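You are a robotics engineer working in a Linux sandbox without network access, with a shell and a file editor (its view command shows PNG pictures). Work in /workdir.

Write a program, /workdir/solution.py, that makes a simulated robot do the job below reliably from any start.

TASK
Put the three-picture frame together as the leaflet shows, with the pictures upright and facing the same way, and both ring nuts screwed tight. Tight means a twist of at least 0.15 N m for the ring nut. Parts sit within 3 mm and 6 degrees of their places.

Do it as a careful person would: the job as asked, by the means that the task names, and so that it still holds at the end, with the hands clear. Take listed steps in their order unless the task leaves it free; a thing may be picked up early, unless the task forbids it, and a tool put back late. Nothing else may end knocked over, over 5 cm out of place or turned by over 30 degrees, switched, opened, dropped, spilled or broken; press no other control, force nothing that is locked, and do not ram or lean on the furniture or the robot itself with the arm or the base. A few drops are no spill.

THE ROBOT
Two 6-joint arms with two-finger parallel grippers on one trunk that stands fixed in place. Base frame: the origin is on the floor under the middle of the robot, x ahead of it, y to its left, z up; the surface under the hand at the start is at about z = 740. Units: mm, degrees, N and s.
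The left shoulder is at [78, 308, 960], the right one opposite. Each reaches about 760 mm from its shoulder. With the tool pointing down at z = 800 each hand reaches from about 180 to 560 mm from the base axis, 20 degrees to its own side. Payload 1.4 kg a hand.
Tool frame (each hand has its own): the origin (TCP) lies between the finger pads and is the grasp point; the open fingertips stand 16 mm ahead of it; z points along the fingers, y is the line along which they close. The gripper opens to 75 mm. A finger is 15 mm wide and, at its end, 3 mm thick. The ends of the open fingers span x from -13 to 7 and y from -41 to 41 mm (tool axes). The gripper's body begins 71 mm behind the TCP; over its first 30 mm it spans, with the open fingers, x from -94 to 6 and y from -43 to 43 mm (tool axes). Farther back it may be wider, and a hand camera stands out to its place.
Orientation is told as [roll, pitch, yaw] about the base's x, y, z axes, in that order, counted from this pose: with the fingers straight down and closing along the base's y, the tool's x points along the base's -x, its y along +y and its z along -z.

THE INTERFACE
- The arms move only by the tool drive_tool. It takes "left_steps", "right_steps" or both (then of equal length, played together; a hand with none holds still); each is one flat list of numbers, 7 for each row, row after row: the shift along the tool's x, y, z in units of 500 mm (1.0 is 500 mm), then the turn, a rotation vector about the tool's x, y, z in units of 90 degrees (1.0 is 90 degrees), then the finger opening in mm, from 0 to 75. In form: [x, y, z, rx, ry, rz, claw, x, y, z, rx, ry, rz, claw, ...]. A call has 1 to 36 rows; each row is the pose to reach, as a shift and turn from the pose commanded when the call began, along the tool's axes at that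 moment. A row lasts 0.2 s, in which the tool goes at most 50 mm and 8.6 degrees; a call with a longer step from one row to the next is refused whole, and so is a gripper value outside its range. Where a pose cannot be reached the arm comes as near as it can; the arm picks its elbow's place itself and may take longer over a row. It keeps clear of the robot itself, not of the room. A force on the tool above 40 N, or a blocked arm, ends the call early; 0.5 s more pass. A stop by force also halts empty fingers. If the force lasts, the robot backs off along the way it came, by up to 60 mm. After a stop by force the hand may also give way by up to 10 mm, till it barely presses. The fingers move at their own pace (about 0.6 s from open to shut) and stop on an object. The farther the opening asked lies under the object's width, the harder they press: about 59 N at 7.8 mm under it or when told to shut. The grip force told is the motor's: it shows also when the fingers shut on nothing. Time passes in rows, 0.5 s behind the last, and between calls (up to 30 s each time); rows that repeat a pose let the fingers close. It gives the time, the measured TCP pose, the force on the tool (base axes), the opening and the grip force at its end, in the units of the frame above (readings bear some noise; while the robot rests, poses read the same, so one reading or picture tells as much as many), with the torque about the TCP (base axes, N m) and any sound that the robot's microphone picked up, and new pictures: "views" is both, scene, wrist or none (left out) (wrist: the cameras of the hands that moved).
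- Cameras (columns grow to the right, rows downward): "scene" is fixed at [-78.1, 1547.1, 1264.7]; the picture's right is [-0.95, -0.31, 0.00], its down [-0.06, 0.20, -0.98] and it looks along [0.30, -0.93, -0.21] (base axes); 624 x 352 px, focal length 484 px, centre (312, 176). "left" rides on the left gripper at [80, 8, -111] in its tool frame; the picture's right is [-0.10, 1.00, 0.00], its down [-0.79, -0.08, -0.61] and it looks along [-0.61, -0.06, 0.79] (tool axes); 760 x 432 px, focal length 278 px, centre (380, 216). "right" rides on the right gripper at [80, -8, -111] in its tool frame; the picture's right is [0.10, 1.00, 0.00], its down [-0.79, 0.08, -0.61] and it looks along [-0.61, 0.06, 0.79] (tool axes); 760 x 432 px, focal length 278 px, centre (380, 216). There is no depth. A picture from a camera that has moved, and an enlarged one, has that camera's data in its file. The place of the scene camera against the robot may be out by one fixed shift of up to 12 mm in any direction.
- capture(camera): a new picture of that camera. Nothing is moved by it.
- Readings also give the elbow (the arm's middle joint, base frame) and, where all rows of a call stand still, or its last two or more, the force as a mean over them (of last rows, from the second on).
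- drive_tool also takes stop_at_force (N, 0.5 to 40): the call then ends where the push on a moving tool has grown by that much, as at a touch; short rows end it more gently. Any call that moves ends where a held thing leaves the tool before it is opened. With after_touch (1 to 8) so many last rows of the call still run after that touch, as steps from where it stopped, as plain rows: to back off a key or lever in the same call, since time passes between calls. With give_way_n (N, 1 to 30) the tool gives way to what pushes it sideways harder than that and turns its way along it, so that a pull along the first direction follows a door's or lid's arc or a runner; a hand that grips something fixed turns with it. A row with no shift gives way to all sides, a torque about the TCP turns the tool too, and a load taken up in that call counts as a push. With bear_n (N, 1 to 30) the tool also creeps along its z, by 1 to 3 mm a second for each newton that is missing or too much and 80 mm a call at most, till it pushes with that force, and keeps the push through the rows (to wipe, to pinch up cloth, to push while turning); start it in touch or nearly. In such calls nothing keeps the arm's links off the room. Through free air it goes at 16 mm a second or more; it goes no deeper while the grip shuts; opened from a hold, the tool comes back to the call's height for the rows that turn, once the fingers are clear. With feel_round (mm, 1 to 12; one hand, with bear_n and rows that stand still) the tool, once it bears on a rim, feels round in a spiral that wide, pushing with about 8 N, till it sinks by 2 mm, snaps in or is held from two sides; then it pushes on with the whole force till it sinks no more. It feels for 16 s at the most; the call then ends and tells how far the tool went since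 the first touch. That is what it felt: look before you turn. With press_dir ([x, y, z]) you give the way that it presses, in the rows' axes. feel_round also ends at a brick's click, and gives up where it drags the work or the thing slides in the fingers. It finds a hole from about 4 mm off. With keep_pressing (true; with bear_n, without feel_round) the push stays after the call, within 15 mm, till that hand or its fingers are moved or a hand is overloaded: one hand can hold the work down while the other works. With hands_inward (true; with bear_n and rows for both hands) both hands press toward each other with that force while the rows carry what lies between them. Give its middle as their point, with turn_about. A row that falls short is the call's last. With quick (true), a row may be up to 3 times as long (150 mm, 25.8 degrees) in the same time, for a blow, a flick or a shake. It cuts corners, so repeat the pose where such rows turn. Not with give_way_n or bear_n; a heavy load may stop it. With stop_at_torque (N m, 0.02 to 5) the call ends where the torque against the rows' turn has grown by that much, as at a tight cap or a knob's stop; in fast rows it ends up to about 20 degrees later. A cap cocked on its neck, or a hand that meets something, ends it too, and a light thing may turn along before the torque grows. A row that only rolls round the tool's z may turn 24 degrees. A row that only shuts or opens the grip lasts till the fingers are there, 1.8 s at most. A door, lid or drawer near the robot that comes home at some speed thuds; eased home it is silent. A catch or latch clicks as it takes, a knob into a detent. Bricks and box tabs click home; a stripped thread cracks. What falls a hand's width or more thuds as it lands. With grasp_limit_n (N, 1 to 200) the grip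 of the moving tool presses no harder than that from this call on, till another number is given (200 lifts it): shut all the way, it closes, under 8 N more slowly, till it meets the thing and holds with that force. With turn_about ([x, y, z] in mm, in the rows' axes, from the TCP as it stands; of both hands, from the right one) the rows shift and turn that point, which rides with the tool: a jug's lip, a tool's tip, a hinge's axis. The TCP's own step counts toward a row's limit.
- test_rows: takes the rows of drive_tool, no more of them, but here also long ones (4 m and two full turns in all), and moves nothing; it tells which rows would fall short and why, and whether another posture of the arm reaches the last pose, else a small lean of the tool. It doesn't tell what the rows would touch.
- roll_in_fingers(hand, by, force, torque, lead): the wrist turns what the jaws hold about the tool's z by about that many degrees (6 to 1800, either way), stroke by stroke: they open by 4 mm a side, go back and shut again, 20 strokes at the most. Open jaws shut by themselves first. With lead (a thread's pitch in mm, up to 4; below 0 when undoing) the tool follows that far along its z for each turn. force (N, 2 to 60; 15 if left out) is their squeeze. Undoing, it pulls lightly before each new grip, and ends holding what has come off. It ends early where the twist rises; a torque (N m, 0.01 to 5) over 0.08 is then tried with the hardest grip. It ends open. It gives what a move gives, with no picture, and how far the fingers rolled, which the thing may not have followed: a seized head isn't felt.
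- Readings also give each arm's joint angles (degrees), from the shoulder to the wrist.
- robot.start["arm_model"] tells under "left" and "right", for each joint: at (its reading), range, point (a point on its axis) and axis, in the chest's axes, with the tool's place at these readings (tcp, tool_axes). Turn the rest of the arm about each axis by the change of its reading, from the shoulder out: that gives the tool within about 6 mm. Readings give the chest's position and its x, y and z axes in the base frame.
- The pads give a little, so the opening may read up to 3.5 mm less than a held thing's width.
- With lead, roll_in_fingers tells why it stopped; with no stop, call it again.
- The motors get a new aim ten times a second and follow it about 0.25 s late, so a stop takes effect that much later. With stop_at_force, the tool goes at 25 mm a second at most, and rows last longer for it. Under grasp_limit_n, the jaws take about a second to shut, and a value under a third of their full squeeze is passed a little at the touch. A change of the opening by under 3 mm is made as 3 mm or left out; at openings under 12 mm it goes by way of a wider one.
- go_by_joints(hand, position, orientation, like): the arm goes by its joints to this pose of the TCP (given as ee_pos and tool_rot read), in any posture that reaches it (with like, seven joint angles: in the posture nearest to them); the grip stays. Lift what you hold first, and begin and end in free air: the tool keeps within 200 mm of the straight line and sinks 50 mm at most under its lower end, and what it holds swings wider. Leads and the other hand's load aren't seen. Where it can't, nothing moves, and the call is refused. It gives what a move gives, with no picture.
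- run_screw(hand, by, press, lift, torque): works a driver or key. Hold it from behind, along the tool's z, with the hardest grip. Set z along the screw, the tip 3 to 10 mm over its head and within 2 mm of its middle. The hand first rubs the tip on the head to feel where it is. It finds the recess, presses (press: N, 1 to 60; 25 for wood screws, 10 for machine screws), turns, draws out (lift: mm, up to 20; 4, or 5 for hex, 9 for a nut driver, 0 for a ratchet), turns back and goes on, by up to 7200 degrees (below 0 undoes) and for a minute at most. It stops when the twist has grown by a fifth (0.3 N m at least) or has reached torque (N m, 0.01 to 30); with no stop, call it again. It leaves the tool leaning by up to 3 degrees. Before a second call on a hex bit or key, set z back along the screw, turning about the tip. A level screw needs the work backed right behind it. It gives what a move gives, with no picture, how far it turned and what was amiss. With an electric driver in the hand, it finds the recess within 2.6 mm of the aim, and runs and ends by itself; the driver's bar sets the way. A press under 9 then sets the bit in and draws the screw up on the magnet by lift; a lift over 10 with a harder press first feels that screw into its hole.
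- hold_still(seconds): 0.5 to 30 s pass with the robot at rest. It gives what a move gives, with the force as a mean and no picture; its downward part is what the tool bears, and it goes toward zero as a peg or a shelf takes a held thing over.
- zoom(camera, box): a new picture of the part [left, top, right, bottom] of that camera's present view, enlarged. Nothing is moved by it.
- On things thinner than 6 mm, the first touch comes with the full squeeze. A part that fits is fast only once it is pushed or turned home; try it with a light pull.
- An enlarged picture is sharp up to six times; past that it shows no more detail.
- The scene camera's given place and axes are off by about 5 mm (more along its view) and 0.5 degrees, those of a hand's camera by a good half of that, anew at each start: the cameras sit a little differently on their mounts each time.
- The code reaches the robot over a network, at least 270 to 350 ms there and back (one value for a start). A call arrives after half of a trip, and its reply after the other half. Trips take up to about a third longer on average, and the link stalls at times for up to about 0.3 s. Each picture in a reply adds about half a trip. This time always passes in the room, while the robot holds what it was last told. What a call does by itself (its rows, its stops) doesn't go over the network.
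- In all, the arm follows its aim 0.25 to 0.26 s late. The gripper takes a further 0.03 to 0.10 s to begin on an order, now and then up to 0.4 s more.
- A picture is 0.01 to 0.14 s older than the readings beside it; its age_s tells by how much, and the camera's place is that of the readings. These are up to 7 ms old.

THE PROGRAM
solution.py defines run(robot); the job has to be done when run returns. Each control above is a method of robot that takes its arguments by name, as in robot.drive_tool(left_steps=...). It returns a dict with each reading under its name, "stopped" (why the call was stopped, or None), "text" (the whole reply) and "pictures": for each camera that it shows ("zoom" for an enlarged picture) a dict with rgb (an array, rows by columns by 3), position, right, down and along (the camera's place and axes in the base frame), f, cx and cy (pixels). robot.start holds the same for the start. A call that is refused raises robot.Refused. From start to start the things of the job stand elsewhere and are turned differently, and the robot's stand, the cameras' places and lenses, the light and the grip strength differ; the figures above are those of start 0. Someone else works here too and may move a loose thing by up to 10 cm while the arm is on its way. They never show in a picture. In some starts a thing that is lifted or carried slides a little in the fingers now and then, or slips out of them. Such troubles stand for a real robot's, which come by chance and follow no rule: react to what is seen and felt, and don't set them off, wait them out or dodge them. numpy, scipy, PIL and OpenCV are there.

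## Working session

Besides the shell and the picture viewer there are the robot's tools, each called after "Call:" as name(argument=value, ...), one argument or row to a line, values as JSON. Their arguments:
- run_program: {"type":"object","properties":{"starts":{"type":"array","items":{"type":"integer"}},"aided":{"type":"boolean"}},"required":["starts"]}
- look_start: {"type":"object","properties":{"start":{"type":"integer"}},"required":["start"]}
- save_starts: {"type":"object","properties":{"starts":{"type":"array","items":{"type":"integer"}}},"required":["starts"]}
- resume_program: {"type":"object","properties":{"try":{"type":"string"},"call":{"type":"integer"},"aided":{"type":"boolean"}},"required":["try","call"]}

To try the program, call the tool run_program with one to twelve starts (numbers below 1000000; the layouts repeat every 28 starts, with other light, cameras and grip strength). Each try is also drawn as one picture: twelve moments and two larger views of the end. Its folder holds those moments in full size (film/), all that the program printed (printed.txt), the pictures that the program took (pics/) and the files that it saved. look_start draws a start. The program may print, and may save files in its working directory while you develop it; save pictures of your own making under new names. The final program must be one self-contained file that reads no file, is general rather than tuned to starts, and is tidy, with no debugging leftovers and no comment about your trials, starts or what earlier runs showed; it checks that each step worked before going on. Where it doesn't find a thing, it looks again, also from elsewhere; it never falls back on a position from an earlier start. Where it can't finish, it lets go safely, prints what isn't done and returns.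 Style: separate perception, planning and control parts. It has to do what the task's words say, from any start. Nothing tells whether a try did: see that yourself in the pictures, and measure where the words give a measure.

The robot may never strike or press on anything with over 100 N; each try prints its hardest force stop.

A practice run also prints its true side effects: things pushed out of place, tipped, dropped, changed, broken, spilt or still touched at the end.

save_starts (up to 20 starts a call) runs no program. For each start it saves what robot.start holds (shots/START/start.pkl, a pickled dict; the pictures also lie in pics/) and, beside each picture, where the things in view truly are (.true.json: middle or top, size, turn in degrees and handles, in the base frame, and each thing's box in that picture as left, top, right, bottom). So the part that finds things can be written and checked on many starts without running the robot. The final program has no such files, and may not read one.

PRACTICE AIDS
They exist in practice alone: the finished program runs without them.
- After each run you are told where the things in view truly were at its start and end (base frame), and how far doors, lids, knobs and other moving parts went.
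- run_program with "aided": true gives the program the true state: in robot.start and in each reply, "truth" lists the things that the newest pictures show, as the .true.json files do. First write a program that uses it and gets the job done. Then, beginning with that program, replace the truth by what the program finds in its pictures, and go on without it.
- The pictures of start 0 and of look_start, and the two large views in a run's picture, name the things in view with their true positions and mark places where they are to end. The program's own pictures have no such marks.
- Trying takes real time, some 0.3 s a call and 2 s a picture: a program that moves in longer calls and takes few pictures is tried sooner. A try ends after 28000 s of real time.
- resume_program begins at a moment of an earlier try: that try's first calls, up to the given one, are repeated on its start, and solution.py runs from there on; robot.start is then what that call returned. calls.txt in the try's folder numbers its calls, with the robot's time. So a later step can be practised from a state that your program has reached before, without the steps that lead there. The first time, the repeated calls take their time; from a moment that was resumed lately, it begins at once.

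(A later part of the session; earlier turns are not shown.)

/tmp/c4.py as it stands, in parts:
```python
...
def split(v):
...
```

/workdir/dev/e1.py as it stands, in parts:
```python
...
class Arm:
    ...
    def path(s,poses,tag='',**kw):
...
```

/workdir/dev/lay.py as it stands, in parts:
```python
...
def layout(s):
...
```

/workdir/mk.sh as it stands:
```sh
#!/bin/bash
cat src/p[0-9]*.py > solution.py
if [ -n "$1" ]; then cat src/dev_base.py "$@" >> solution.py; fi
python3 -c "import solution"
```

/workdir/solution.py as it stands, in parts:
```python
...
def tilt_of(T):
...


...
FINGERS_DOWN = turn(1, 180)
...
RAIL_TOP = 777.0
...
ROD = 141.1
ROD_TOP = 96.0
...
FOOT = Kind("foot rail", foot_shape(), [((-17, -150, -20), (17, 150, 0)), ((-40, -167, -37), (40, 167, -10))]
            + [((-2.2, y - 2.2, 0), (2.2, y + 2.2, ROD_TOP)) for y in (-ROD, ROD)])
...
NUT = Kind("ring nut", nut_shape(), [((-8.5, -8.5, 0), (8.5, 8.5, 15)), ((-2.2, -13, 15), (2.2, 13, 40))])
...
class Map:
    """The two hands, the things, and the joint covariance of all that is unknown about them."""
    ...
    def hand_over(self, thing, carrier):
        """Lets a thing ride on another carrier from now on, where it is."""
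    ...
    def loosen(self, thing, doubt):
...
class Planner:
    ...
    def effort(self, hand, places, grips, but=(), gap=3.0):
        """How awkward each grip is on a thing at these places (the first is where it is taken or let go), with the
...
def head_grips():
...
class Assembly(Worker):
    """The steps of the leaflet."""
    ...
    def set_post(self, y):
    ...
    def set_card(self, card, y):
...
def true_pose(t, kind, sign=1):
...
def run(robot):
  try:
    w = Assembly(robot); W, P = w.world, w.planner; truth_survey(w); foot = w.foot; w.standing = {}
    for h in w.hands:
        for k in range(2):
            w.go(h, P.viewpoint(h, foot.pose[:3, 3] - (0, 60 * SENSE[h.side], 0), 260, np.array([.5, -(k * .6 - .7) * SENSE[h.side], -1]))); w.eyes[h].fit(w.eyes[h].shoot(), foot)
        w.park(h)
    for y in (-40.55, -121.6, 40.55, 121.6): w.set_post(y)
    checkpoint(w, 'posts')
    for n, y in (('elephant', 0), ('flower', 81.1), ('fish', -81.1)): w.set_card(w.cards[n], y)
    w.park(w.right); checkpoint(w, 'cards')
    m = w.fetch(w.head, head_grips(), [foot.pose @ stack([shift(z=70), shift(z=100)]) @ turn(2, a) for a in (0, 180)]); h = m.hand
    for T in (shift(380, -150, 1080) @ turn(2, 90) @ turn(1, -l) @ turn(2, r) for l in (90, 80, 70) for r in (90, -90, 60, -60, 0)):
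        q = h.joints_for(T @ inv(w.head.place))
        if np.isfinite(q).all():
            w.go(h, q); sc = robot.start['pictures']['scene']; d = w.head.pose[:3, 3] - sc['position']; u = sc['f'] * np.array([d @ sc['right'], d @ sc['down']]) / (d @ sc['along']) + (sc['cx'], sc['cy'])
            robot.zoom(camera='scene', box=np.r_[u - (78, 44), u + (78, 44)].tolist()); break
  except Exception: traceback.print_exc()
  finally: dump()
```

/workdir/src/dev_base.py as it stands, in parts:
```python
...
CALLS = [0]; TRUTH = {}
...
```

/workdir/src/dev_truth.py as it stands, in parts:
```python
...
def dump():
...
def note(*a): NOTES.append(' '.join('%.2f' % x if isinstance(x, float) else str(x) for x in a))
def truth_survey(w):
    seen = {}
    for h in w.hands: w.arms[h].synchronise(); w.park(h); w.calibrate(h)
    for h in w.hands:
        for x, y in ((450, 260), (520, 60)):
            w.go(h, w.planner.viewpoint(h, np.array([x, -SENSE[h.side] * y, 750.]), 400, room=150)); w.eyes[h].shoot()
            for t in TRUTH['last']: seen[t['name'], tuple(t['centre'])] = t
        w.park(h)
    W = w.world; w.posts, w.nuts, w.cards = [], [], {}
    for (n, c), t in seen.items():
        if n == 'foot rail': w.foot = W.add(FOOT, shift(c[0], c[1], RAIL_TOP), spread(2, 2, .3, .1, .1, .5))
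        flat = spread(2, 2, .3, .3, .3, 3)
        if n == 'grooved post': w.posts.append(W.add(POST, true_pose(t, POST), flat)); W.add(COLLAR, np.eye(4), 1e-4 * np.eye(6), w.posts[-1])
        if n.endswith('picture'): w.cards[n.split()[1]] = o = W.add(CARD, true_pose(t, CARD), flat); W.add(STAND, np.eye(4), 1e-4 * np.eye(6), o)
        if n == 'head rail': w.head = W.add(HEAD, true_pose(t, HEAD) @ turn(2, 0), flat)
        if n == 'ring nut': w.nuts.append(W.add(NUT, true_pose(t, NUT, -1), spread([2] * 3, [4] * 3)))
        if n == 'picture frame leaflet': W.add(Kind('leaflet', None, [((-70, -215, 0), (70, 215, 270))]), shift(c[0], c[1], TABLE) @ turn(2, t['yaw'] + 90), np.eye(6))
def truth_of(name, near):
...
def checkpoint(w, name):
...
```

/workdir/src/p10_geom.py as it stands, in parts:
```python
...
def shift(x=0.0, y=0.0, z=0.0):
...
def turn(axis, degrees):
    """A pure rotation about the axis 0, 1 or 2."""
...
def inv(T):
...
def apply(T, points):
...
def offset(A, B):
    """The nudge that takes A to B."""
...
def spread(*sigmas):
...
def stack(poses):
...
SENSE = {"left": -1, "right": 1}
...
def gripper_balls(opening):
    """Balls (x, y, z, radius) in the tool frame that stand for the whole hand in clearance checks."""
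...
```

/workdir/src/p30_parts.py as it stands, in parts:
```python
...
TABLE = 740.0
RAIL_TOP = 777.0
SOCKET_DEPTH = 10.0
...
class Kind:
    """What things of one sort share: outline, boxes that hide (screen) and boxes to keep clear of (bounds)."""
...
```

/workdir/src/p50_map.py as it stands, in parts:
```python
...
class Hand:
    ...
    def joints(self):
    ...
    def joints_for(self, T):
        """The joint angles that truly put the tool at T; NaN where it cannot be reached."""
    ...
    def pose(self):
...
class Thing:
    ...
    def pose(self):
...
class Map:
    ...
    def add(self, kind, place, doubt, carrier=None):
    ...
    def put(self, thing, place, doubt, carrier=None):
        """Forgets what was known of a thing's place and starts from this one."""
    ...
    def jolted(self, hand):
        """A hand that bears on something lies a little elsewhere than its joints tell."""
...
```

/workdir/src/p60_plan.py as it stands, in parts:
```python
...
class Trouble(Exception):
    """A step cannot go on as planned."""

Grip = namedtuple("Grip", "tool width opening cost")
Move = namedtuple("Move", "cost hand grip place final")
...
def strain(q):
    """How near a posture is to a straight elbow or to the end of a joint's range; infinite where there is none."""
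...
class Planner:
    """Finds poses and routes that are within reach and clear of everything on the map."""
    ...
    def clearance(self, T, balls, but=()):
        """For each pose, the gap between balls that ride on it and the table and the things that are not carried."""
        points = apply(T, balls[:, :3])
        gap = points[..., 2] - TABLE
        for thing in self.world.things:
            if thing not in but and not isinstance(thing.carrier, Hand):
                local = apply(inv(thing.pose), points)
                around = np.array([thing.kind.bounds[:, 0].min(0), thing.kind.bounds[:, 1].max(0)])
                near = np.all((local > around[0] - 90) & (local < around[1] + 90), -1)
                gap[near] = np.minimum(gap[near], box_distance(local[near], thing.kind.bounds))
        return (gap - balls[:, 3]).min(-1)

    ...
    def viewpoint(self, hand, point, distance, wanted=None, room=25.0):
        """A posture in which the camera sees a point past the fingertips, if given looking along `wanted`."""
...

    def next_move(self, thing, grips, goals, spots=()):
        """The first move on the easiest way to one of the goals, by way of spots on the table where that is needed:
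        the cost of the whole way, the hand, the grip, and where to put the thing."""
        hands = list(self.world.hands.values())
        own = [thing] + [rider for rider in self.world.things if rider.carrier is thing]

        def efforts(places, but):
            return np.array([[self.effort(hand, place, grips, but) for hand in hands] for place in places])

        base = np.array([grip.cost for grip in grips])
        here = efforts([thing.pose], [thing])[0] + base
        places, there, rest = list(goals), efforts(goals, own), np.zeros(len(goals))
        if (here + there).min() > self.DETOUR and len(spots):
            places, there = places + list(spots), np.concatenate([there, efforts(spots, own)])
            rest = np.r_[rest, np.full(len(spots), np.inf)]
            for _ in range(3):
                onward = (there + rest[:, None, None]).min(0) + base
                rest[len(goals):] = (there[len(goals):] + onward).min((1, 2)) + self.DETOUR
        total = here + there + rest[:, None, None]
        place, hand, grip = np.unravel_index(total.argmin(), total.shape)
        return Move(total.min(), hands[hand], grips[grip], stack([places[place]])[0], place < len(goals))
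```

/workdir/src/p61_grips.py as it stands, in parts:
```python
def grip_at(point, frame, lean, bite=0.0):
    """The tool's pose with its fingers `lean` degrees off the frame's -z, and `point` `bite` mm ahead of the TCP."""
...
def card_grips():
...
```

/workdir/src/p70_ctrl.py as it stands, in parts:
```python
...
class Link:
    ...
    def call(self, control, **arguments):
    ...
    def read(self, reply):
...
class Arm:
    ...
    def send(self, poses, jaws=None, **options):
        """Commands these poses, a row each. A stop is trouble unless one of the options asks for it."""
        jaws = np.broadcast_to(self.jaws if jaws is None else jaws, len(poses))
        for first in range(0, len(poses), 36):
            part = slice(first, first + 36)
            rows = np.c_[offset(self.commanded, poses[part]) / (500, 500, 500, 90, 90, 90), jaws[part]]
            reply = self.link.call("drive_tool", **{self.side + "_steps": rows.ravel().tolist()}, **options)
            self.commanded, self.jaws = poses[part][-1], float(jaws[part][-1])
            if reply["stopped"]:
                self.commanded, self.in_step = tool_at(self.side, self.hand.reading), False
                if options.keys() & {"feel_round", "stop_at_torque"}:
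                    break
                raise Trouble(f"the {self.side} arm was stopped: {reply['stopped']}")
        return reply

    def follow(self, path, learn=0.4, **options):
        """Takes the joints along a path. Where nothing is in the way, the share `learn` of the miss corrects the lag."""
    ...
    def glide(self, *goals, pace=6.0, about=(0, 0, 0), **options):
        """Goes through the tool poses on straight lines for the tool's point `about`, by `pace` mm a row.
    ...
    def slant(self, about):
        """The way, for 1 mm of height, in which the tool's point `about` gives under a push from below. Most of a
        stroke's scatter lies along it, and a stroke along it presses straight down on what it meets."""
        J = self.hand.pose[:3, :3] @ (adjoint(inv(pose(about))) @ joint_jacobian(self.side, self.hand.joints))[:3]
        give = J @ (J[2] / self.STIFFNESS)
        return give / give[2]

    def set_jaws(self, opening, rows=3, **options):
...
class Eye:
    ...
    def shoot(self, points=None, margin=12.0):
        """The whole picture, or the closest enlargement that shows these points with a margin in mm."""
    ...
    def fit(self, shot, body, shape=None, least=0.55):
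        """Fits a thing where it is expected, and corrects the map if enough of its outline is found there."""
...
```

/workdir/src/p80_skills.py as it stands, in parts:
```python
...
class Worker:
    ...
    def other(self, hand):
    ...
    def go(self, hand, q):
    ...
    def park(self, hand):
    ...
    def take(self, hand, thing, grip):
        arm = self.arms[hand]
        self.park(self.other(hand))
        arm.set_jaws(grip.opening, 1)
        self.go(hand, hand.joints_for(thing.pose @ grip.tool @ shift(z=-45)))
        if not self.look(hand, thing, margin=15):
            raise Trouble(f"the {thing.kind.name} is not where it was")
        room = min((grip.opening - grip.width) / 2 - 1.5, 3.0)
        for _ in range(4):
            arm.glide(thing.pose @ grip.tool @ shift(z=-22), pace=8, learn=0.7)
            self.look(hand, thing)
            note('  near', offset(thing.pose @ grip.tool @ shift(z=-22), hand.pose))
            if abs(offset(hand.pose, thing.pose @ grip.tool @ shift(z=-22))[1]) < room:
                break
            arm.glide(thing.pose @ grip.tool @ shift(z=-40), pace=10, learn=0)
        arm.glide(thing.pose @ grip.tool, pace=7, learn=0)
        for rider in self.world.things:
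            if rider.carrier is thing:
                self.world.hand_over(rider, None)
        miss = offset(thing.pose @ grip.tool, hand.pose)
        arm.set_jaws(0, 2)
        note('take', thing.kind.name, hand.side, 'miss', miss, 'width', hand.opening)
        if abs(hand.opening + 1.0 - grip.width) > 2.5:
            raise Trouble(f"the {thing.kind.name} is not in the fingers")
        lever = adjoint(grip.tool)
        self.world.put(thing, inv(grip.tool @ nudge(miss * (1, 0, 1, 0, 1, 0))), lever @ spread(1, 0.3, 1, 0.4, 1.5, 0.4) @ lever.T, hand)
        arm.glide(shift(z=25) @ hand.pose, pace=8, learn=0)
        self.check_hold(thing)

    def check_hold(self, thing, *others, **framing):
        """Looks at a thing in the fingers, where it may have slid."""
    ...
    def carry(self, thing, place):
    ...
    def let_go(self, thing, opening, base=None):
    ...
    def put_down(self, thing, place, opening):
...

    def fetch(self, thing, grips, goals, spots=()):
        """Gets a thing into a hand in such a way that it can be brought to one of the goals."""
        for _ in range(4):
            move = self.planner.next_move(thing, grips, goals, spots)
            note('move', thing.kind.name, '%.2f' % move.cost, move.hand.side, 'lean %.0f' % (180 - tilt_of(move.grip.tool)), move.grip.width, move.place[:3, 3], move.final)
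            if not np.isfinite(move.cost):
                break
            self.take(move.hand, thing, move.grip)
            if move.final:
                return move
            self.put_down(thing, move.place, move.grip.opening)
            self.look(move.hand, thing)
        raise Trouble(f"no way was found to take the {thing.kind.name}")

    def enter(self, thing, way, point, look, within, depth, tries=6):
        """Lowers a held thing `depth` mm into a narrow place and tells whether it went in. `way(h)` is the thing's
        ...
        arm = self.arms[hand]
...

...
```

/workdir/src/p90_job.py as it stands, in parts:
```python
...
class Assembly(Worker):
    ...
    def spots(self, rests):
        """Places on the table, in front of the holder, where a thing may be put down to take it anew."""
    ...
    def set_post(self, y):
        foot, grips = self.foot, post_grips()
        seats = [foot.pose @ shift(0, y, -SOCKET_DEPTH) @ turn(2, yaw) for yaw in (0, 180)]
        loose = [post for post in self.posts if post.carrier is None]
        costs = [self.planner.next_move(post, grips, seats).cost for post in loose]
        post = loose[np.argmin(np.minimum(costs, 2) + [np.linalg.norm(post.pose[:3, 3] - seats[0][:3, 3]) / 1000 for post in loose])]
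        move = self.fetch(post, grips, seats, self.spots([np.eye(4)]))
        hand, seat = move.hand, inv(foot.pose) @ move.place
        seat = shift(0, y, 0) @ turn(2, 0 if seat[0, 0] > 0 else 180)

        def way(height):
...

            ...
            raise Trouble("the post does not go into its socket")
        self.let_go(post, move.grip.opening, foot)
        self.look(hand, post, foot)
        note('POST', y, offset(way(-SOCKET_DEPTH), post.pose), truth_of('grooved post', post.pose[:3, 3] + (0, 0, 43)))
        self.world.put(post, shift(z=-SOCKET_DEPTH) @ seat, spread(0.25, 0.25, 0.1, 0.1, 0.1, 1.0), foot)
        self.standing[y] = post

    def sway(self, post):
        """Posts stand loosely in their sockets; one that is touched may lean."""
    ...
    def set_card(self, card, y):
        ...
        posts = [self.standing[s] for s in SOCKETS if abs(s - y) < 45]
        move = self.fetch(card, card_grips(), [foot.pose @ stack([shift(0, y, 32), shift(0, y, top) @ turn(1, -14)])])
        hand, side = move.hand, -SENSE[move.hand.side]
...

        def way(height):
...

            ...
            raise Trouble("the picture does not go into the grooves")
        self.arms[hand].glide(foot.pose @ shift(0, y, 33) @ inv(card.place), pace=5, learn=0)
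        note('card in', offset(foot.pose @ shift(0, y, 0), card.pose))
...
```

```bash
cd /workdir && python3 - <<'E'
import re
p='src/p80_skills.py'; s=open(p).read()
i=s.index('    def enter(')
s=s[:i]+'''    def enter(self, thing, base, point, stroke, look, home, within=1.0, tries=5):
        """Lowers a held thing into a narrow place and tells whether it went in. `stroke` lists the thing's poses on
        `base`: high up, just above the place, and on into it. `look()` brings the map up to date and `home()` tells
        whether the thing is in. In small corrections the joints stick and slip, so the whole stroke is repeated,
        led by what its `point` missed before."""
        hand, lead = thing.carrier, np.zeros(3)
        arm = self.arms[hand]

        def move(places, pace):
            arm.glide(*(pose(lead) @ base.pose @ stack(places) @ inv(thing.place)), about=apply(thing.place, point), pace=pace, learn=0)

        def miss():
            error = apply(base.pose @ stroke[1], point) - apply(thing.pose, point)
            return error - 0.5 * error[2] * arm.slant(apply(thing.place, point)) * (1, 1, 0)

        for attempt in range(tries):
            for _ in range(4):
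                move(stroke[:1], 10)
                move(stroke[1:2], 5)
                late = miss()
                look()
                note('  hover', late, '->', miss(), offset(base.pose @ stroke[1], thing.pose)[3:], 'q4 %.0f' % hand.joints[2])
                lead += 0.6 * np.clip(late, -3, 3)
                if max(np.linalg.norm(late[:2]), np.linalg.norm((miss() - late)[:2]) / 2) < 1.5 * within:
                    break
            move(stroke[:1], 10)
            move(stroke[1:], 4)
            note('  PECK c%d' % CALLS[0], offset(base.pose @ stroke[-1], thing.pose))
            if home():
                return True
            arm.glide(shift(z=22) @ hand.pose, pace=8, learn=0)
        return False
'''
s=s.replace("arm.glide(thing.pose @ grip.tool, pace=7, learn=0)","arm.glide(shift(z=-grip.sink) @ thing.pose @ grip.tool, pace=7, learn=0)")
open(p,'w').write(s)

p='src/p70_ctrl.py'; s=open(p).read()
s=s.replace("give = J @ (J[2] / self.STIFFNESS)","give = J @ (J[2] / self.STIFFNESS)")
open(p,'w').write(s)

p='src/p60_plan.py'; s=open(p).read()
s=s.replace('Grip = namedtuple("Grip", "tool width opening cost")','Grip = namedtuple("Grip", "tool width opening cost sink", defaults=[0.0])')
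s=s.replace("gap = points[..., 2] - TABLE\n","gap = points[..., 2] - TABLE + FLOOR_GIVE\n")
open(p,'w').write(s)

p='src/p30_parts.py'; s=open(p).read()
s=s.replace("RAIL_TOP = 777.0","FLOOR_GIVE = 4.5\nRAIL_TOP = 777.0")
s+='''TRAY = Kind("tray", None, [((-105, -165, 0), (105, 165, 5 - FLOOR_GIVE))]
            + [((x - 3, -165, 0), (x + 3, 165, 9)) for x in (-102, 102)] + [((-105, y - 3, 0), (105, y + 3, 9)) for y in (-162, 162)])
'''
open(p,'w').write(s.replace("\n\n\nTRAY","\nTRAY").replace("\n\nTRAY","\nTRAY"))

p='src/p61_grips.py'; s=open(p).read().rstrip()+'''


RING = np.array([0, 0, 27.1])
LYING = shift(z=11.9) @ turn(1, 105)


def lying_grip(point, frame, lean, width, opening, cost):
    """A grip on a point of a nut that lies as LYING tells, with the lowest fingertip just over the floor."""
    tool = grip_at(apply(LYING, point), frame, lean, 10)
    tips = apply(tool, gripper_balls(width + 6)[:, :3])
    lowest = tips[np.abs(tips[:, 2] - tips[:, 2].min()) < 0.5].mean(0)
    aside = (apply(LYING, point) - lowest) @ frame[:3, 0] * frame[:3, 0] * (1, 1, 0) * min(abs(lean) / 30, 1) * (0.9 if lean > 0 else 0.3)
    return Grip(inv(LYING) @ pose(aside) @ shift(z=0.7 - lowest[2]) @ tool, width, opening, cost, 1.5)


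def lying_nut_grips():
    """Grips across the barrel, to move a lying nut, and across the ring, to stand it up; for either face up."""
    barrel = [lying_grip((0, 0, 6.5), turn(2, 180) @ turn(0, roll), lean, 17.0, 30, (lean ** 2 + 2 * roll ** 2) / 12000)
              for lean in (-15, 0, 15, 30, 40) for roll in (-30, -15, 0, 15, 30)]
    ring = [lying_grip(RING, turn(2, yaw + skew), lean, 25.8, 42, 0.1 + skew ** 2 / 4000)
            for yaw, lean in ((180, 44), (180, 38), (0, -32), (0, 0), (0, 20), (0, 35), (0, 44)) for skew in (-20, 0, 20)]
    return [grip._replace(tool=turn(2, yaw) @ grip.tool) for grip in barrel + ring for yaw in (0, 180)]


def turning_grip(yaw, lean):
    """A grip from above on an upright nut: on its barrel, or at a yaw of 0 or 180 on the edges of its ring."""
    return Grip(grip_at((0, 0, 9), turn(2, yaw), lean, 16), 17.0 if yaw % 180 else 25.8, 44, lean ** 2 / 4000 + 0.1 * (yaw % 180 == 0))


'''
open(p,'w').write(s)

p='src/p90_job.py'; s=open(p).read()
i=s.index("        hand, seat = move.hand, inv(foot.pose) @ move.place"); j=s.index("        self.let_go(post, move.grip.opening, foot)")
s=s[:i]+'''        hand, facing = move.hand, turn(2, 0 if (inv(foot.pose) @ move.place)[0, 0] > 0 else 180)
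        seat = shift(0, y, -SOCKET_DEPTH) @ facing
        side = -np.sign(y) if abs(y) > 100 else SENSE[hand.side]
        corner = np.array([10, 9 * side, 0])
        stroke = [shift(dx, y + side * dy, height) @ pose(corner) @ turn(1, tilt) @ turn(0, -side * tilt) @ pose(-corner) @ facing
                  for dx, dy, height, tilt in ((-3, -3, 20, 6), (-3, -3, 7, 6), (-3, -3, -4.5, 6), (0, 4, -5.5, 6), (0, 3, -9, 3), (0, 1, -13, 0), (0, 0, -13, 0))]

        def look():
            self.check_hold(post, foot, also=apply(foot.pose, [(0, y - 30, 0), (0, y + 30, 0)]))

        def home():
            self.world.jolted(hand)
            look()
            note('  seen', offset(foot.pose @ seat, post.pose))
            return offset(foot.pose @ seat, post.pose)[2] < 3.5

        self.carry(post, foot.pose @ shift(z=8) @ stroke[0])
        self.eyes[hand].fit(self.eyes[hand].shoot(), foot)
        if not self.enter(post, foot, apply(facing, corner), stroke, look, home):
            raise Trouble("the post does not go into its socket")
'''+s[j:]
s=s.replace("offset(way(-SOCKET_DEPTH), post.pose), truth_of","offset(foot.pose @ seat, post.pose), truth_of").replace("self.world.put(post, shift(z=-SOCKET_DEPTH) @ seat,","self.world.put(post, seat,")
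s=s.replace("seats = [foot.pose @ shift(0, y, -SOCKET_DEPTH) @ turn(2, yaw) for yaw in (0, 180)]","seats = [foot.pose @ shift(0, y, -SOCKET_DEPTH) @ stack([np.eye(4), shift(z=20) @ turn(1, 6)]) @ turn(2, yaw) for yaw in (0, 180)]")
s=s.replace("seats[0][:3, 3]","seats[0][0, :3, 3]")
i=s.index("        move = self.fetch(card"); j=s.index("        self.arms[hand].glide(foot.pose @ shift(0, y, 33)")
s=s[:i]+'''        hand = self.fetch(card, card_grips(), [foot.pose @ stack([shift(0, y, 32), shift(0, y, top + 20) @ turn(1, 5)])]).hand
        side = np.sign(y) or -SENSE[hand.side]
        corner = np.array([2.5, 35.0 * side, 0])
        stroke = [shift(dx, y + side * dy, top + height) @ pose(corner) @ turn(1, lean) @ turn(0, -side * roll) @ pose(-corner)
                  for dx, dy, height, lean, roll in ((-2.5, -1.4, 20, 5, 8), (-2.5, -1.4, 7, 5, 8), (-2.5, -1.4, -6, 5, 8), (-2.5, 1.5, -8, 5, 8), (-2.5, 1.5, -17, 5, 8))]

        def look():
            self.check_hold(card, *posts, also=apply(foot.pose, [(0, y - 50, top - 25), (0, y + 50, top - 25)]))

        def in_grooves():
            for post in posts:
                self.sway(post)
            look()
            gaps = []
            for post in posts:
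                edge = apply(inv(post.pose) @ card.pose, [(0, 35 * np.sign(post.place[1, 3] - y), z) for z in (0, 70)])
                gaps.append(edge[0] + (edge[1] - edge[0]) * (86 - edge[0, 2]) / (edge[1, 2] - edge[0, 2]))
                gaps[-1][2] = edge[0, 2] - 86
            note('  grooves', *gaps, *[offset(foot.pose, p.pose @ turn(2, 0 if p.place[0, 0] > 0 else 180))[3:5] for p in posts])
            return np.all(np.abs(gaps)[:, :2] < (2.5, 7.8)) and np.max(np.array(gaps)[:, 2]) < -2.5

        def home():
            if not in_grooves():
                return False
            self.arms[hand].glide(foot.pose @ shift(0, y, top - 22) @ inv(card.place), about=apply(card.place, corner), pace=4, learn=0)
            return in_grooves()

        self.carry(card, foot.pose @ shift(z=8) @ stroke[0])
        shot = self.eyes[hand].shoot()
        for body in (foot, *posts):
            self.eyes[hand].fit(shot, body)
        if not self.enter(card, foot, corner, stroke, look, home):
            raise Trouble("the picture does not go into the grooves")
'''+s[j:]
s=s.rstrip()+'''

    def stand_up(self, nut):
        """Stands a lying nut on the table. The hand cannot turn quite far enough, but the nut rights itself."""
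        tilted = [pose((7.7 * np.sign(tilt), 0, 0)) @ turn(1, tilt) @ pose((-7.7 * np.sign(tilt), 0, 0)) for tilt in (-18, 18)]
        move = self.fetch(nut, lying_nut_grips(), self.spots(tilted), self.spots([LYING]))
        self.put_down(nut, move.place, move.grip.opening)
        yaw = np.degrees(np.arctan2(-nut.pose[0, 1], nut.pose[1, 1]))
        self.world.put(nut, shift(*nut.pose[:2, 3], TABLE) @ turn(2, yaw), spread(4, 4, 1, 1, 1, 15))
        note('stood', self.look(move.hand, nut, margin=20), nut.pose[:3, 3], truth_of('ring nut', nut.pose[:3, 3]))

    def best_swing(self, axis):
        """The hand, the lean and the yaws, clockwise, of the longest easy stroke about an upright axis."""
        yaws, options = np.arange(180.0, -181, -5), []
        for hand, lean in itertools.product(self.hands, (5, 10, 15, 20, 25, 30)):
            q = hand.joints_for(shift(z=np.array([10.0, -12]))[:, None] @ pose(axis) @ turn(2, yaws) @ turning_grip(0, lean).tool)
            easy = yaws[strain(q).max(0) < 0.4]
            for run in np.split(easy, np.flatnonzero(np.diff(easy) < -5) + 1):
                options.append((min(len(run) * 5, 185) - 2.5 * lean, hand, lean, run[max(0, len(run) - 37) // 2:][:37]))
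        return max((o for o in options if len(o[3]) > 8), key=lambda option: option[0])[1:]
'''
open(p,'w').write(s+"\n\n")
p='src/dev_truth.py'; s=open(p).read()
s=s.replace("        if n == 'picture frame leaflet'","        if n.endswith('tray'): W.add(TRAY, shift(c[0], c[1], TABLE) @ turn(2, t['yaw'] + 90), np.eye(6))\n        if n == 'picture frame leaflet'")
open(p,'w').write(s)
E
python3 - <<'E'
import sys; sys.path.insert(0,'/workdir/dev'); from lay import *
R=layout(0)
for n in ('frame post tray','small picture tray','head rail','foot rail','frame holder','ring nut'): print(R[n][0])
E
cat src/p61_grips.py | head -12; ls dev
```

```text
{'name': 'frame post tray', 'centre': [452.0, 179.0, 748.0], 'size': [210.0, 330.0, 17.0], 'yaw': -96.0, 'tilt': 0, 'foot_top_z': [740.0, 757.0], 'box': [112, 108, 314, 290]}
{'name': 'small picture tray', 'centre': [440.0, -443.0, 749.0], 'size': [210.0, 330.0, 19.0], 'yaw': -92.0, 'tilt': 0, 'foot_top_z': [740.0, 759.0], 'box': [0, 278, 15, 296]}
{'name': 'head rail', 'centre': [442.0, -381.0, 753.0], 'size': [300.0, 34.0, 16.0], 'yaw': -2.0, 'tilt': 0, 'foot_top_z': [745.0, 761.0]}
{'name': 'foot rail', 'centre': [465.0, -130.0, 815.0], 'size': [300.0, 34.0, 116.0], 'yaw': -90.0, 'tilt': 0, 'foot_top_z': [757.0, 873.0], 'box': [0, 230, 142, 295]}
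{'name': 'frame holder', 'centre': [465.0, -130.0, 753.0], 'size': [333.0, 80.0, 27.0], 'yaw': -90.0, 'tilt': 0, 'foot_top_z': [740.0, 767.0], 'box': [0, 208, 169, 260]}
{'name': 'ring nut', 'centre': [597.0, 177.0, 751.0], 'size': [26.0, 17.0, 37.0], 'yaw': -161.0, 'tilt': 105, 'foot_top_z': [738.0, 764.0]}
def grip_at(point, frame, lean, bite=0.0):
    """The tool's pose with its fingers `lean` degrees off the frame's -z, and `point` `bite` mm ahead of the TCP."""
    return pose(point) @ frame @ turn(1, -lean) @ FINGERS_DOWN @ shift(z=-bite)


def post_grips():
    by_grooves = [Grip(grip_at((0, 0, 70), turn(2, yaw), lean), 17.9, 42, (lean - 15) ** 2 / 4000 + 0.4 * (lean < 0))
                  for yaw in (0, 180) for lean in range(-30, 51, 10)]
    by_faces = [Grip(grip_at((0, 0, 70), turn(2, yaw), lean), 20.0, 42, 0.1 + (lean - 5) ** 2 / 2500 + 0.4 * (lean < 0))
                for yaw in (90, 270) for lean in range(-30, 51, 10)]
    return by_grooves + by_faces

arm0.py
e1.py
e2.py
e3.py
e4.py
e5.py
kin.py
lay.py
obs.pkl
off1.py
off2.py
off3.py
off4.py
p_fit.py
p_geom.py
pnp.pkl
pnp.txt
tr.py
```

```bash
cd /workdir && python3 - <<'E'
p='src/p70_ctrl.py'; s=open(p).read()
old=s[s.index("        for first in range(0, len(poses), 36):"):s.index("            if reply[\"stopped\"]:")]
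new='''        while len(poses):
            rows = np.c_[offset(self.commanded, poses) / (500, 500, 500, 90, 90, 90), jaws][:36]
            rows = rows[np.maximum.accumulate(np.linalg.norm(rows[:, 3:6], axis=1)) < 1.9]
            reply = self.link.call("drive_tool", **{self.side + "_steps": rows.ravel().tolist()}, **options)
            self.commanded, self.jaws = poses[len(rows) - 1], float(rows[-1, 6])
            poses, jaws = poses[len(rows):], jaws[len(rows):]
'''
s=s.replace(old,new); open(p,'w').write(s)
p='src/p60_plan.py'; s=open(p).read()
s=s.replace("def next_move(self, thing, grips, goals, spots=()):","def next_move(self, thing, grips, goals, spots=(), last_hand=None):")
s=s.replace("        if (here + there).min() > self.DETOUR","        there[:, [last_hand not in (None, hand) for hand in hands]] = np.inf\n        if (here + there).min() > self.DETOUR")
open(p,'w').write(s)
p='src/p80_skills.py'; s=open(p).read()
s=s.replace("def fetch(self, thing, grips, goals, spots=()):","def fetch(self, thing, grips, goals, spots=(), last_hand=None):").replace("next_move(thing, grips, goals, spots)","next_move(thing, grips, goals, spots, last_hand)")
s=s.replace("lever @ spread(1, 0.3, 1, 0.4, 1.5, 0.4) @ lever.T, hand)","lever @ (spread(2, 1, 2, 5, 8, 5) if thing.kind is NUT else spread(1, 0.3, 1, 0.4, 1.5, 0.4)) @ lever.T, hand)")
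open(p,'w').write(s)
E
cat > src/dev_post.py <<'E'
def show_head(w):
    foot = w.foot
    m = w.fetch(w.head, head_grips(), [foot.pose @ stack([shift(z=70), shift(z=100)]) @ turn(2, a) for a in (0, 180)]); h = m.hand; home = shift(*w.head.pose[:2, 3], 745) @ turn(2, np.degrees(np.arctan2(w.head.pose[1, 0], w.head.pose[0, 0])))
    opts = [shift(x, y, z) @ turn(0, l) @ turn(2, r) for l in (70, 60, 50) for r in (90, -90) for x in (400, 450, 350) for y in (-120, -60) for z in (1020, 960)]
    q = next(q for q in h.joints_for(stack(opts) @ inv(w.head.place)) if strain(q) < 0.8)
    w.go(h, q); o = w.other(h); note('shown', w.head.pose[:3, 2])
    for y, d in ((0, 260), (121, 170), (-121, 170)):
        try:
            p = apply(w.head.pose, (0, y, 0)); w.go(o, w.planner.viewpoint(o, p, d, w.head.pose[:3, 2]))
            w.eyes[o].fit(w.eyes[o].shoot(), w.head); w.eyes[o].fit(w.eyes[o].shoot(apply(w.head.pose, (0, y, 0)), 25), w.head)
        except Trouble as e: note(e)
    w.park(o); w.put_down(w.head, home, 56); w.park(h)
def nut_test(w):
    foot, W = w.foot, w.world
    nut = min(w.nuts, key=lambda n: tilt_of(n.pose) + n.pose[0, 3] / 10)
    if tilt_of(nut.pose) > 45: w.stand_up(nut)
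    hand, lean, yaws = w.best_swing(apply(foot.pose, (0, ROD, 92))); note('swing', hand.side, lean, yaws[0], yaws[-1]); arm = w.arms[hand]
    tool = turning_grip(0, lean).tool
    w.fetch(nut, [turning_grip(a, lean) for a in (0, 90, 180, 270)], [foot.pose @ shift(0, ROD, 100) @ turn(2, a) for a in range(0, 360, 45)], w.spots([np.eye(4)]), hand)
    facing = turn(2, yaws[0]) @ tool @ nut.place; facing = turn(2, np.degrees(np.arctan2(facing[1, 0], facing[0, 0])))
    stroke = [shift(0, ROD, ROD_TOP + h) @ facing for h in (20, 7, -8)]
    def look(): w.check_hold(nut, foot, also=apply(foot.pose, [(0, ROD, 40)]))
    w.carry(nut, foot.pose @ shift(z=8) @ stroke[0]); w.eyes[hand].fit(w.eyes[hand].shoot(), foot)
    w.enter(nut, foot, np.zeros(3), stroke, look, lambda: True, 0.6)
    def tell(what, r):
        s = hand.side; p = inv(foot.pose) @ hand.pose @ inv(tool)
        note(what, 'c%d' % CALLS[0], p[:3, 3] - (0, ROD, ROD_TOP), 'yaw %.0f' % np.degrees(np.arctan2(p[1, 0], p[0, 0])), 'F', np.array(r[s + '_force']), 'M', np.array(r[s + '_moment']), 'w', hand.opening, r.get('sound') or '')
    def see():
        W.loosen(nut, spread([1] * 3, 2, 2, 8)); ok = w.look(hand, nut, foot, also=apply(foot.pose, [(0, ROD, 70)])); p = inv(foot.pose) @ nut.pose
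        note('  nut', ok, p[:3, 3] - (0, ROD, ROD_TOP), 'tilt %.1f yaw %.0f' % (tilt_of(p), np.degrees(np.arctan2(p[1, 0], p[0, 0]))), truth_of('ring nut', nut.pose[:3, 3])); return p[2, 3]
    checkpoint(w, 'onrod'); z = see()
    for k in range(7):
        hold = nut.place if k == 0 else inv(tool)
        base = facing @ turn(2, -yaws[0]) if k == 0 else np.eye(4)
        for part in np.array_split(yaws, 3):
            tell('turn', arm.follow(hand.joints_for(foot.pose @ shift(0, ROD, z - (4 if k == 0 else 2)) @ base @ turn(2, part) @ inv(hold)), learn=0))
        z = see(); W.hand_over(nut, foot); arm.set_jaws(44); z = see()
        tell('back', arm.follow(hand.joints_for(foot.pose @ shift(0, ROD, z) @ turn(2, yaws[::-1]) @ tool))); z = see()
        tell('grip', arm.set_jaws(0, 2)); W.hand_over(nut, hand)
    arm.set_jaws(44); arm.glide(hand.pose @ shift(z=-40))
def run(robot):
  try:
    w = Assembly(robot); W, P = w.world, w.planner; truth_survey(w); foot = w.foot; w.standing = {}
    for h in w.hands:
        for k in range(2):
            w.go(h, P.viewpoint(h, foot.pose[:3, 3] - (0, 60 * SENSE[h.side], 0), 260, np.array([.5, -(k * .6 - .7) * SENSE[h.side], -1]))); w.eyes[h].fit(w.eyes[h].shoot(), foot)
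        w.park(h)
    if foot.pose[1, 3] > -100: return nut_test(w)
    show_head(w)
    for y in (-40.55, -121.6, 40.55, 121.6): w.set_post(y)
    checkpoint(w, 'posts')
    for n, y in (('elephant', 0), ('flower', 81.1), ('fish', -81.1)): w.set_card(w.cards[n], y)
    w.park(w.right); checkpoint(w, 'cards')
  except Exception: traceback.print_exc()
  finally: dump()
E
./mk.sh src/dev_truth.py src/dev_post.py && cat > dev/nutplan.py <<'E'
import sys,time; sys.path.insert(0,'/workdir'); sys.path.insert(0,'/workdir/dev')
from solution import *; from lay import layout
for s in range(0,20):
    R=layout(s); w=Assembly.__new__(Assembly); W=w.world=Map(); w.planner=Planner(W); w.hands=tuple(W.hands.values())
    for h in w.hands: h.reading=joints_for(h.side, shift(260, -430 * SENSE[h.side], 1000) @ FINGERS_DOWN)
    t=R['frame post tray'][0]; c=t['centre']; W.add(TRAY, shift(c[0], c[1], TABLE) @ turn(2, t['yaw'] + 90), np.eye(6))
    f=R['foot rail'][0]['centre'] if 'foot rail' in R else (415+50*round((c[0]-400)/50),-130+50*round((c[1]-185)/55))
    w.foot=W.add(FOOT,shift(f[0],f[1],RAIL_TOP),np.eye(6)); out=[]
    for t in R['ring nut']:
        if t['tilt']<45: continue
        n=W.add(NUT,true_pose(t,NUT,-1),np.eye(6)); t0=time.time()
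        tilted = [pose((7.7 * np.sign(tilt), 0, 0)) @ turn(1, tilt) @ pose((-7.7 * np.sign(tilt), 0, 0)) for tilt in (-18, 18)]
        G=lying_nut_grips(); m=w.planner.next_move(n,G,w.spots(tilted),w.spots([LYING]))
        out.append('%s cost %.2f %s w%.0f g%d final %s %.0fs'%(t['centre'][:2],m.cost,m.hand.side[0],m.grip.width,[g is m.grip for g in G].index(True)//2,m.final,time.time()-t0))
    print(s,f[:2],*out)
E
timeout 560 python3 dev/nutplan.py
```

```text
0 [465.0, -130.0] [597.0, 177.0] cost 3.72 l w26 g32 final True 2s [535.0, 88.0] cost inf l w17 g0 final True 2s
1 [465.0, -80.0] [551.0, 104.0] cost inf l w17 g0 final True 2s [606.0, 214.0] cost inf l w17 g0 final True 2s
2 [415.0, -130.0] [493.0, 162.0] cost 0.37 l w26 g31 final True 1s [527.0, 235.0] cost inf l w17 g0 final True 2s
3 (415, -30) [554.0, 254.0] cost inf l w17 g0 final True 2s [528.0, 298.0] cost 0.24 l w26 g26 final True 1s
4 [515.0, -130.0] [589.0, 131.0] cost inf l w17 g0 final True 2s [572.0, 195.0] cost inf l w17 g0 final True 2s
5 (465, -30) [540.0, 260.0] cost inf l w17 g0 final True 2s [590.0, 292.0] cost inf l w17 g0 final True 2s
6 (465, 20) [561.0, 299.0] cost inf l w17 g0 final True 2s [592.0, 347.0] cost inf l w17 g0 final True 2s
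7 (515, -130) [664.0, 75.0] cost inf l w17 g0 final True 2s
8 [465.0, -80.0] [518.0, 157.0] cost inf l w17 g0 final True 2s [651.0, 279.0] cost inf l w17 g0 final True 2s
9 [415.0, -30.0] [551.0, 329.0] cost inf l w17 g0 final True 2s [576.0, 135.0] cost inf l w17 g0 final True 2s
10 [465.0, 20.0] [562.0, 218.0] cost inf l w17 g0 final True 2s [539.0, 367.0] cost inf l w17 g0 final True 2s
11 (515, -30) [653.0, 322.0] cost inf l w17 g0 final True 2s
12 (515, -80) [622.0, 204.0] cost inf l w17 g0 final True 2s [637.0, 62.0] cost inf l w17 g0 final True 2s
13 [465.0, -80.0] [527.0, 153.0] cost inf l w17 g0 final True 2s [537.0, 216.0] cost inf l w17 g0 final True 2s
14 [465.0, 20.0] [514.0, 356.0] cost inf l w17 g0 final True 2s [633.0, 201.0] cost inf l w17 g0 final True 2s
15 (415, 20) [556.0, 331.0] cost 0.52 l w26 g33 final True 2s [522.0, 264.0] cost inf l w17 g0 final True 2s
16 (465, -130) [636.0, 195.0] cost inf l w17 g0 final True 2s [519.0, 127.0] cost inf l w17 g0 final True 2s
17 [465.0, -30.0] [586.0, 319.0] cost 0.81 l w26 g26 final True 2s [572.0, 265.0] cost inf l w17 g0 final True 2s
18 [465.0, -80.0] [531.0, 192.0] cost inf l w17 g0 final True 2s [560.0, 275.0] cost inf l w17 g0 final True 2s
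19 (415, 70) [509.0, 369.0] cost inf l w17 g0 final True 2s [473.0, 418.0] cost inf l w17 g0 final True 3s
```

```bash
cd /workdir && cat > dev/t1.py <<'E'
import sys,time; sys.path.insert(0,'/workdir'); sys.path.insert(0,'/workdir/dev')
from solution import *
w=Assembly.__new__(Assembly); W=w.world=Map(); w.planner=Planner(W); w.hands=tuple(W.hands.values())
for h in w.hands: h.reading=joints_for(h.side, shift(260, -430 * SENSE[h.side], 1000) @ FINGERS_DOWN)
w.foot=W.add(FOOT,shift(465,-80,RAIL_TOP),np.eye(6))
G=lying_nut_grips()
tilted = [pose((7.7 * np.sign(tilt), 0, 0)) @ turn(1, tilt) @ pose((-7.7 * np.sign(tilt), 0, 0)) for tilt in (-18, 18)]
EL=np.array([[w.planner.effort(h,p,G) for h in w.hands] for p in w.spots([LYING])])
ES=np.array([[w.planner.effort(h,p,G) for h in w.hands] for p in w.spots(tilted)])
for k in range(0,len(G),2):
    g=G[k]; b=gripper_balls(g.opening); low=lambda T:(apply(T@g.tool,b[:,:3])[:,2]-b[:,3]).min()
    if k>=50 or k%10 in (0,4): print(k//2,'low %.1f'%low(LYING),'stand %.0f %.0f'%tuple(low(t) for t in tilted),'lying n',np.isfinite(EL[:,:,k]).sum(0),'%.2f'%EL[:,:,k].min(),'stand n',np.isfinite(ES[:,:,k]).sum(0),'%.2f'%ES[:,:,k].min())
E
python3 dev/t1.py
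```

```text
0 low -1.1 stand -223 -130 lying n [3 9] 0.18 stand n [0 0] inf
2 low 0.7 stand -234 -129 lying n [3 7] 0.13 stand n [0 0] inf
5 low -1.1 stand -184 -85 lying n [ 6 10] 0.18 stand n [0 0] inf
7 low 0.7 stand -197 -84 lying n [10 16] 0.13 stand n [0 0] inf
10 low -1.1 stand -138 -68 lying n [ 9 11] 0.18 stand n [0 0] inf
12 low 0.7 stand -152 -67 lying n [12 14] 0.13 stand n [0 0] inf
15 low -1.1 stand -99 -45 lying n [ 9 11] 0.18 stand n [0 0] inf
17 low 0.7 stand -97 -44 lying n [12 13] 0.13 stand n [0 0] inf
20 low -1.0 stand -84 -26 lying n [ 8 10] 0.18 stand n [0 0] inf
22 low 0.7 stand -79 -25 lying n [11 12] 0.13 stand n [0 0] inf
25 low 0.7 stand -67 -9 lying n [9 9] 0.13 stand n [0 0] inf
26 low 0.7 stand -57 3 lying n [ 9 11] 0.13 stand n [1 5] 0.08
27 low 0.7 stand -67 -9 lying n [10  9] 0.13 stand n [0 0] inf
28 low 0.7 stand -75 -20 lying n [11  9] 0.13 stand n [0 0] inf
29 low 0.7 stand -65 -9 lying n [10 12] 0.13 stand n [0 0] inf
30 low 0.7 stand -75 -20 lying n [10 12] 0.13 stand n [0 0] inf
31 low 0.7 stand -87 10 lying n [2 5] 0.13 stand n [9 9] 0.02
32 low 0.7 stand -87 9 lying n [2 6] 0.13 stand n [ 9 10] 0.02
33 low 0.7 stand -87 10 lying n [3 5] 0.13 stand n [9 9] 0.02
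34 low 0.7 stand -136 -69 lying n [ 6 12] 0.13 stand n [0 0] inf
35 low 0.7 stand -141 -75 lying n [ 6 14] 0.13 stand n [0 0] inf
36 low 0.7 stand -136 -69 lying n [ 9 13] 0.13 stand n [0 0] inf
37 low 0.7 stand -171 -106 lying n [12 15] 0.13 stand n [0 0] inf
38 low 0.7 stand -173 -114 lying n [12 15] 0.13 stand n [0 0] inf
39 low 0.7 stand -171 -106 lying n [11 14] 0.13 stand n [0 0] inf
40 low 0.7 stand -208 -127 lying n [12 13] 0.13 stand n [0 0] inf
41 low 0.7 stand -213 -136 lying n [13 14] 0.13 stand n [0 0] inf
42 low 0.7 stand -208 -127 lying n [11 13] 0.13 stand n [0 0] inf
43 low 0.7 stand -225 -137 lying n [10 10] 0.13 stand n [0 0] inf
44 low 0.7 stand -231 -146 lying n [10 12] 0.13 stand n [0 0] inf
45 low 0.7 stand -225 -137 lying n [ 9 10] 0.13 stand n [0 0] inf
```

```bash
cd /workdir && python3 - <<'E'
p='src/p61_grips.py'; s=open(p).read()
s=s.replace("    return [grip._replace(tool=turn(2, yaw) @ grip.tool) for grip in barrel + ring for yaw in (0, 180)]","    return barrel + ring")
s=s.replace("to stand it up; for either face up.","to stand it up.").replace("((180, 44), (180, 38), (0, -32), (0, 0), (0, 20), (0, 35), (0, 44))","((180, 44), (180, 30), (0, -32), (0, 0), (0, 20), (0, 35), (0, 44))")
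open(p,'w').write(s)
p='src/p90_job.py'; s=open(p).read()
s=s.replace("tilted = [pose((7.7 * np.sign(tilt), 0, 0)) @ turn(1, tilt) @ pose((-7.7 * np.sign(tilt), 0, 0)) for tilt in (-18, 18)]","tilted = [shift(7.7) @ turn(1, 17) @ shift(-7.7)]")
open(p,'w').write(s)
p='src/dev_truth.py'; s=open(p).read()
s=s.replace("true_pose(t, NUT, -1)","true_pose(t, NUT, -1) @ turn(2, 180)")
open(p,'w').write(s)
p='dev/nutplan.py'; s=open(p).read()
s=s.replace("true_pose(t,NUT,-1)","true_pose(t,NUT,-1)@turn(2,180)").replace("[pose((7.7 * np.sign(tilt), 0, 0)) @ turn(1, tilt) @ pose((-7.7 * np.sign(tilt), 0, 0)) for tilt in (-18, 18)]","[shift(7.7) @ turn(1, 17) @ shift(-7.7)]").replace("index(True)//2","index(True)").replace(" %.0fs'%","'%").replace(",time.time()-t0","")
open(p,'w').write(s)
E
./mk.sh src/dev_truth.py src/dev_post.py && timeout 560 python3 dev/nutplan.py
```

```text
0 [465.0, -130.0] [597.0, 177.0] cost 1.13 l w26 g26 final False [535.0, 88.0] cost 1.32 l w17 g16 final False
1 [465.0, -80.0] [551.0, 104.0] cost inf l w17 g0 final True [606.0, 214.0] cost 1.07 l w17 g8 final False
2 [415.0, -130.0] [493.0, 162.0] cost 0.39 l w26 g31 final True [527.0, 235.0] cost 1.13 l w26 g38 final False
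3 (415, -30) [554.0, 254.0] cost 0.98 l w26 g35 final False [528.0, 298.0] cost 0.27 l w26 g26 final True
4 [515.0, -130.0] [589.0, 131.0] cost 1.04 l w17 g22 final False [572.0, 195.0] cost 1.17 l w17 g16 final False
5 (465, -30) [540.0, 260.0] cost 1.00 l w17 g12 final False [590.0, 292.0] cost 1.00 l w26 g38 final False
6 (465, 20) [561.0, 299.0] cost 1.09 l w17 g8 final False [592.0, 347.0] cost inf l w17 g0 final True
7 (515, -130) [664.0, 75.0] cost 2.65 l w26 g25 final False
8 [465.0, -80.0] [518.0, 157.0] cost 1.21 l w17 g16 final False [651.0, 279.0] cost 1.41 l w26 g45 final False
9 [415.0, -30.0] [551.0, 329.0] cost 1.03 l w17 g7 final False [576.0, 135.0] cost 1.11 l w17 g13 final False
10 [465.0, 20.0] [562.0, 218.0] cost inf l w17 g0 final True [539.0, 367.0] cost 1.23 l w26 g27 final False
11 (515, -30) [653.0, 322.0] cost 1.21 l w17 g0 final False
12 (515, -80) [622.0, 204.0] cost 1.01 l w26 g44 final False [637.0, 62.0] cost inf l w17 g0 final True
13 [465.0, -80.0] [527.0, 153.0] cost 1.11 l w17 g6 final False [537.0, 216.0] cost 1.28 l w26 g40 final False
14 [465.0, 20.0] [514.0, 356.0] cost 1.34 l w17 g1 final False [633.0, 201.0] cost 1.45 l w17 g1 final False
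15 (415, 20) [556.0, 331.0] cost 0.53 l w26 g33 final True [522.0, 264.0] cost inf l w17 g0 final True
16 (465, -130) [636.0, 195.0] cost 2.11 l w17 g1 final False [519.0, 127.0] cost 1.43 l w17 g23 final False
17 [465.0, -30.0] [586.0, 319.0] cost 0.85 l w26 g26 final True [572.0, 265.0] cost inf l w17 g0 final True
18 [465.0, -80.0] [531.0, 192.0] cost 1.14 l w17 g16 final False [560.0, 275.0] cost 1.07 l w26 g38 final False
19 (415, 70) [509.0, 369.0] cost 1.10 l w26 g38 final False [473.0, 418.0] cost inf l w17 g0 final True
```

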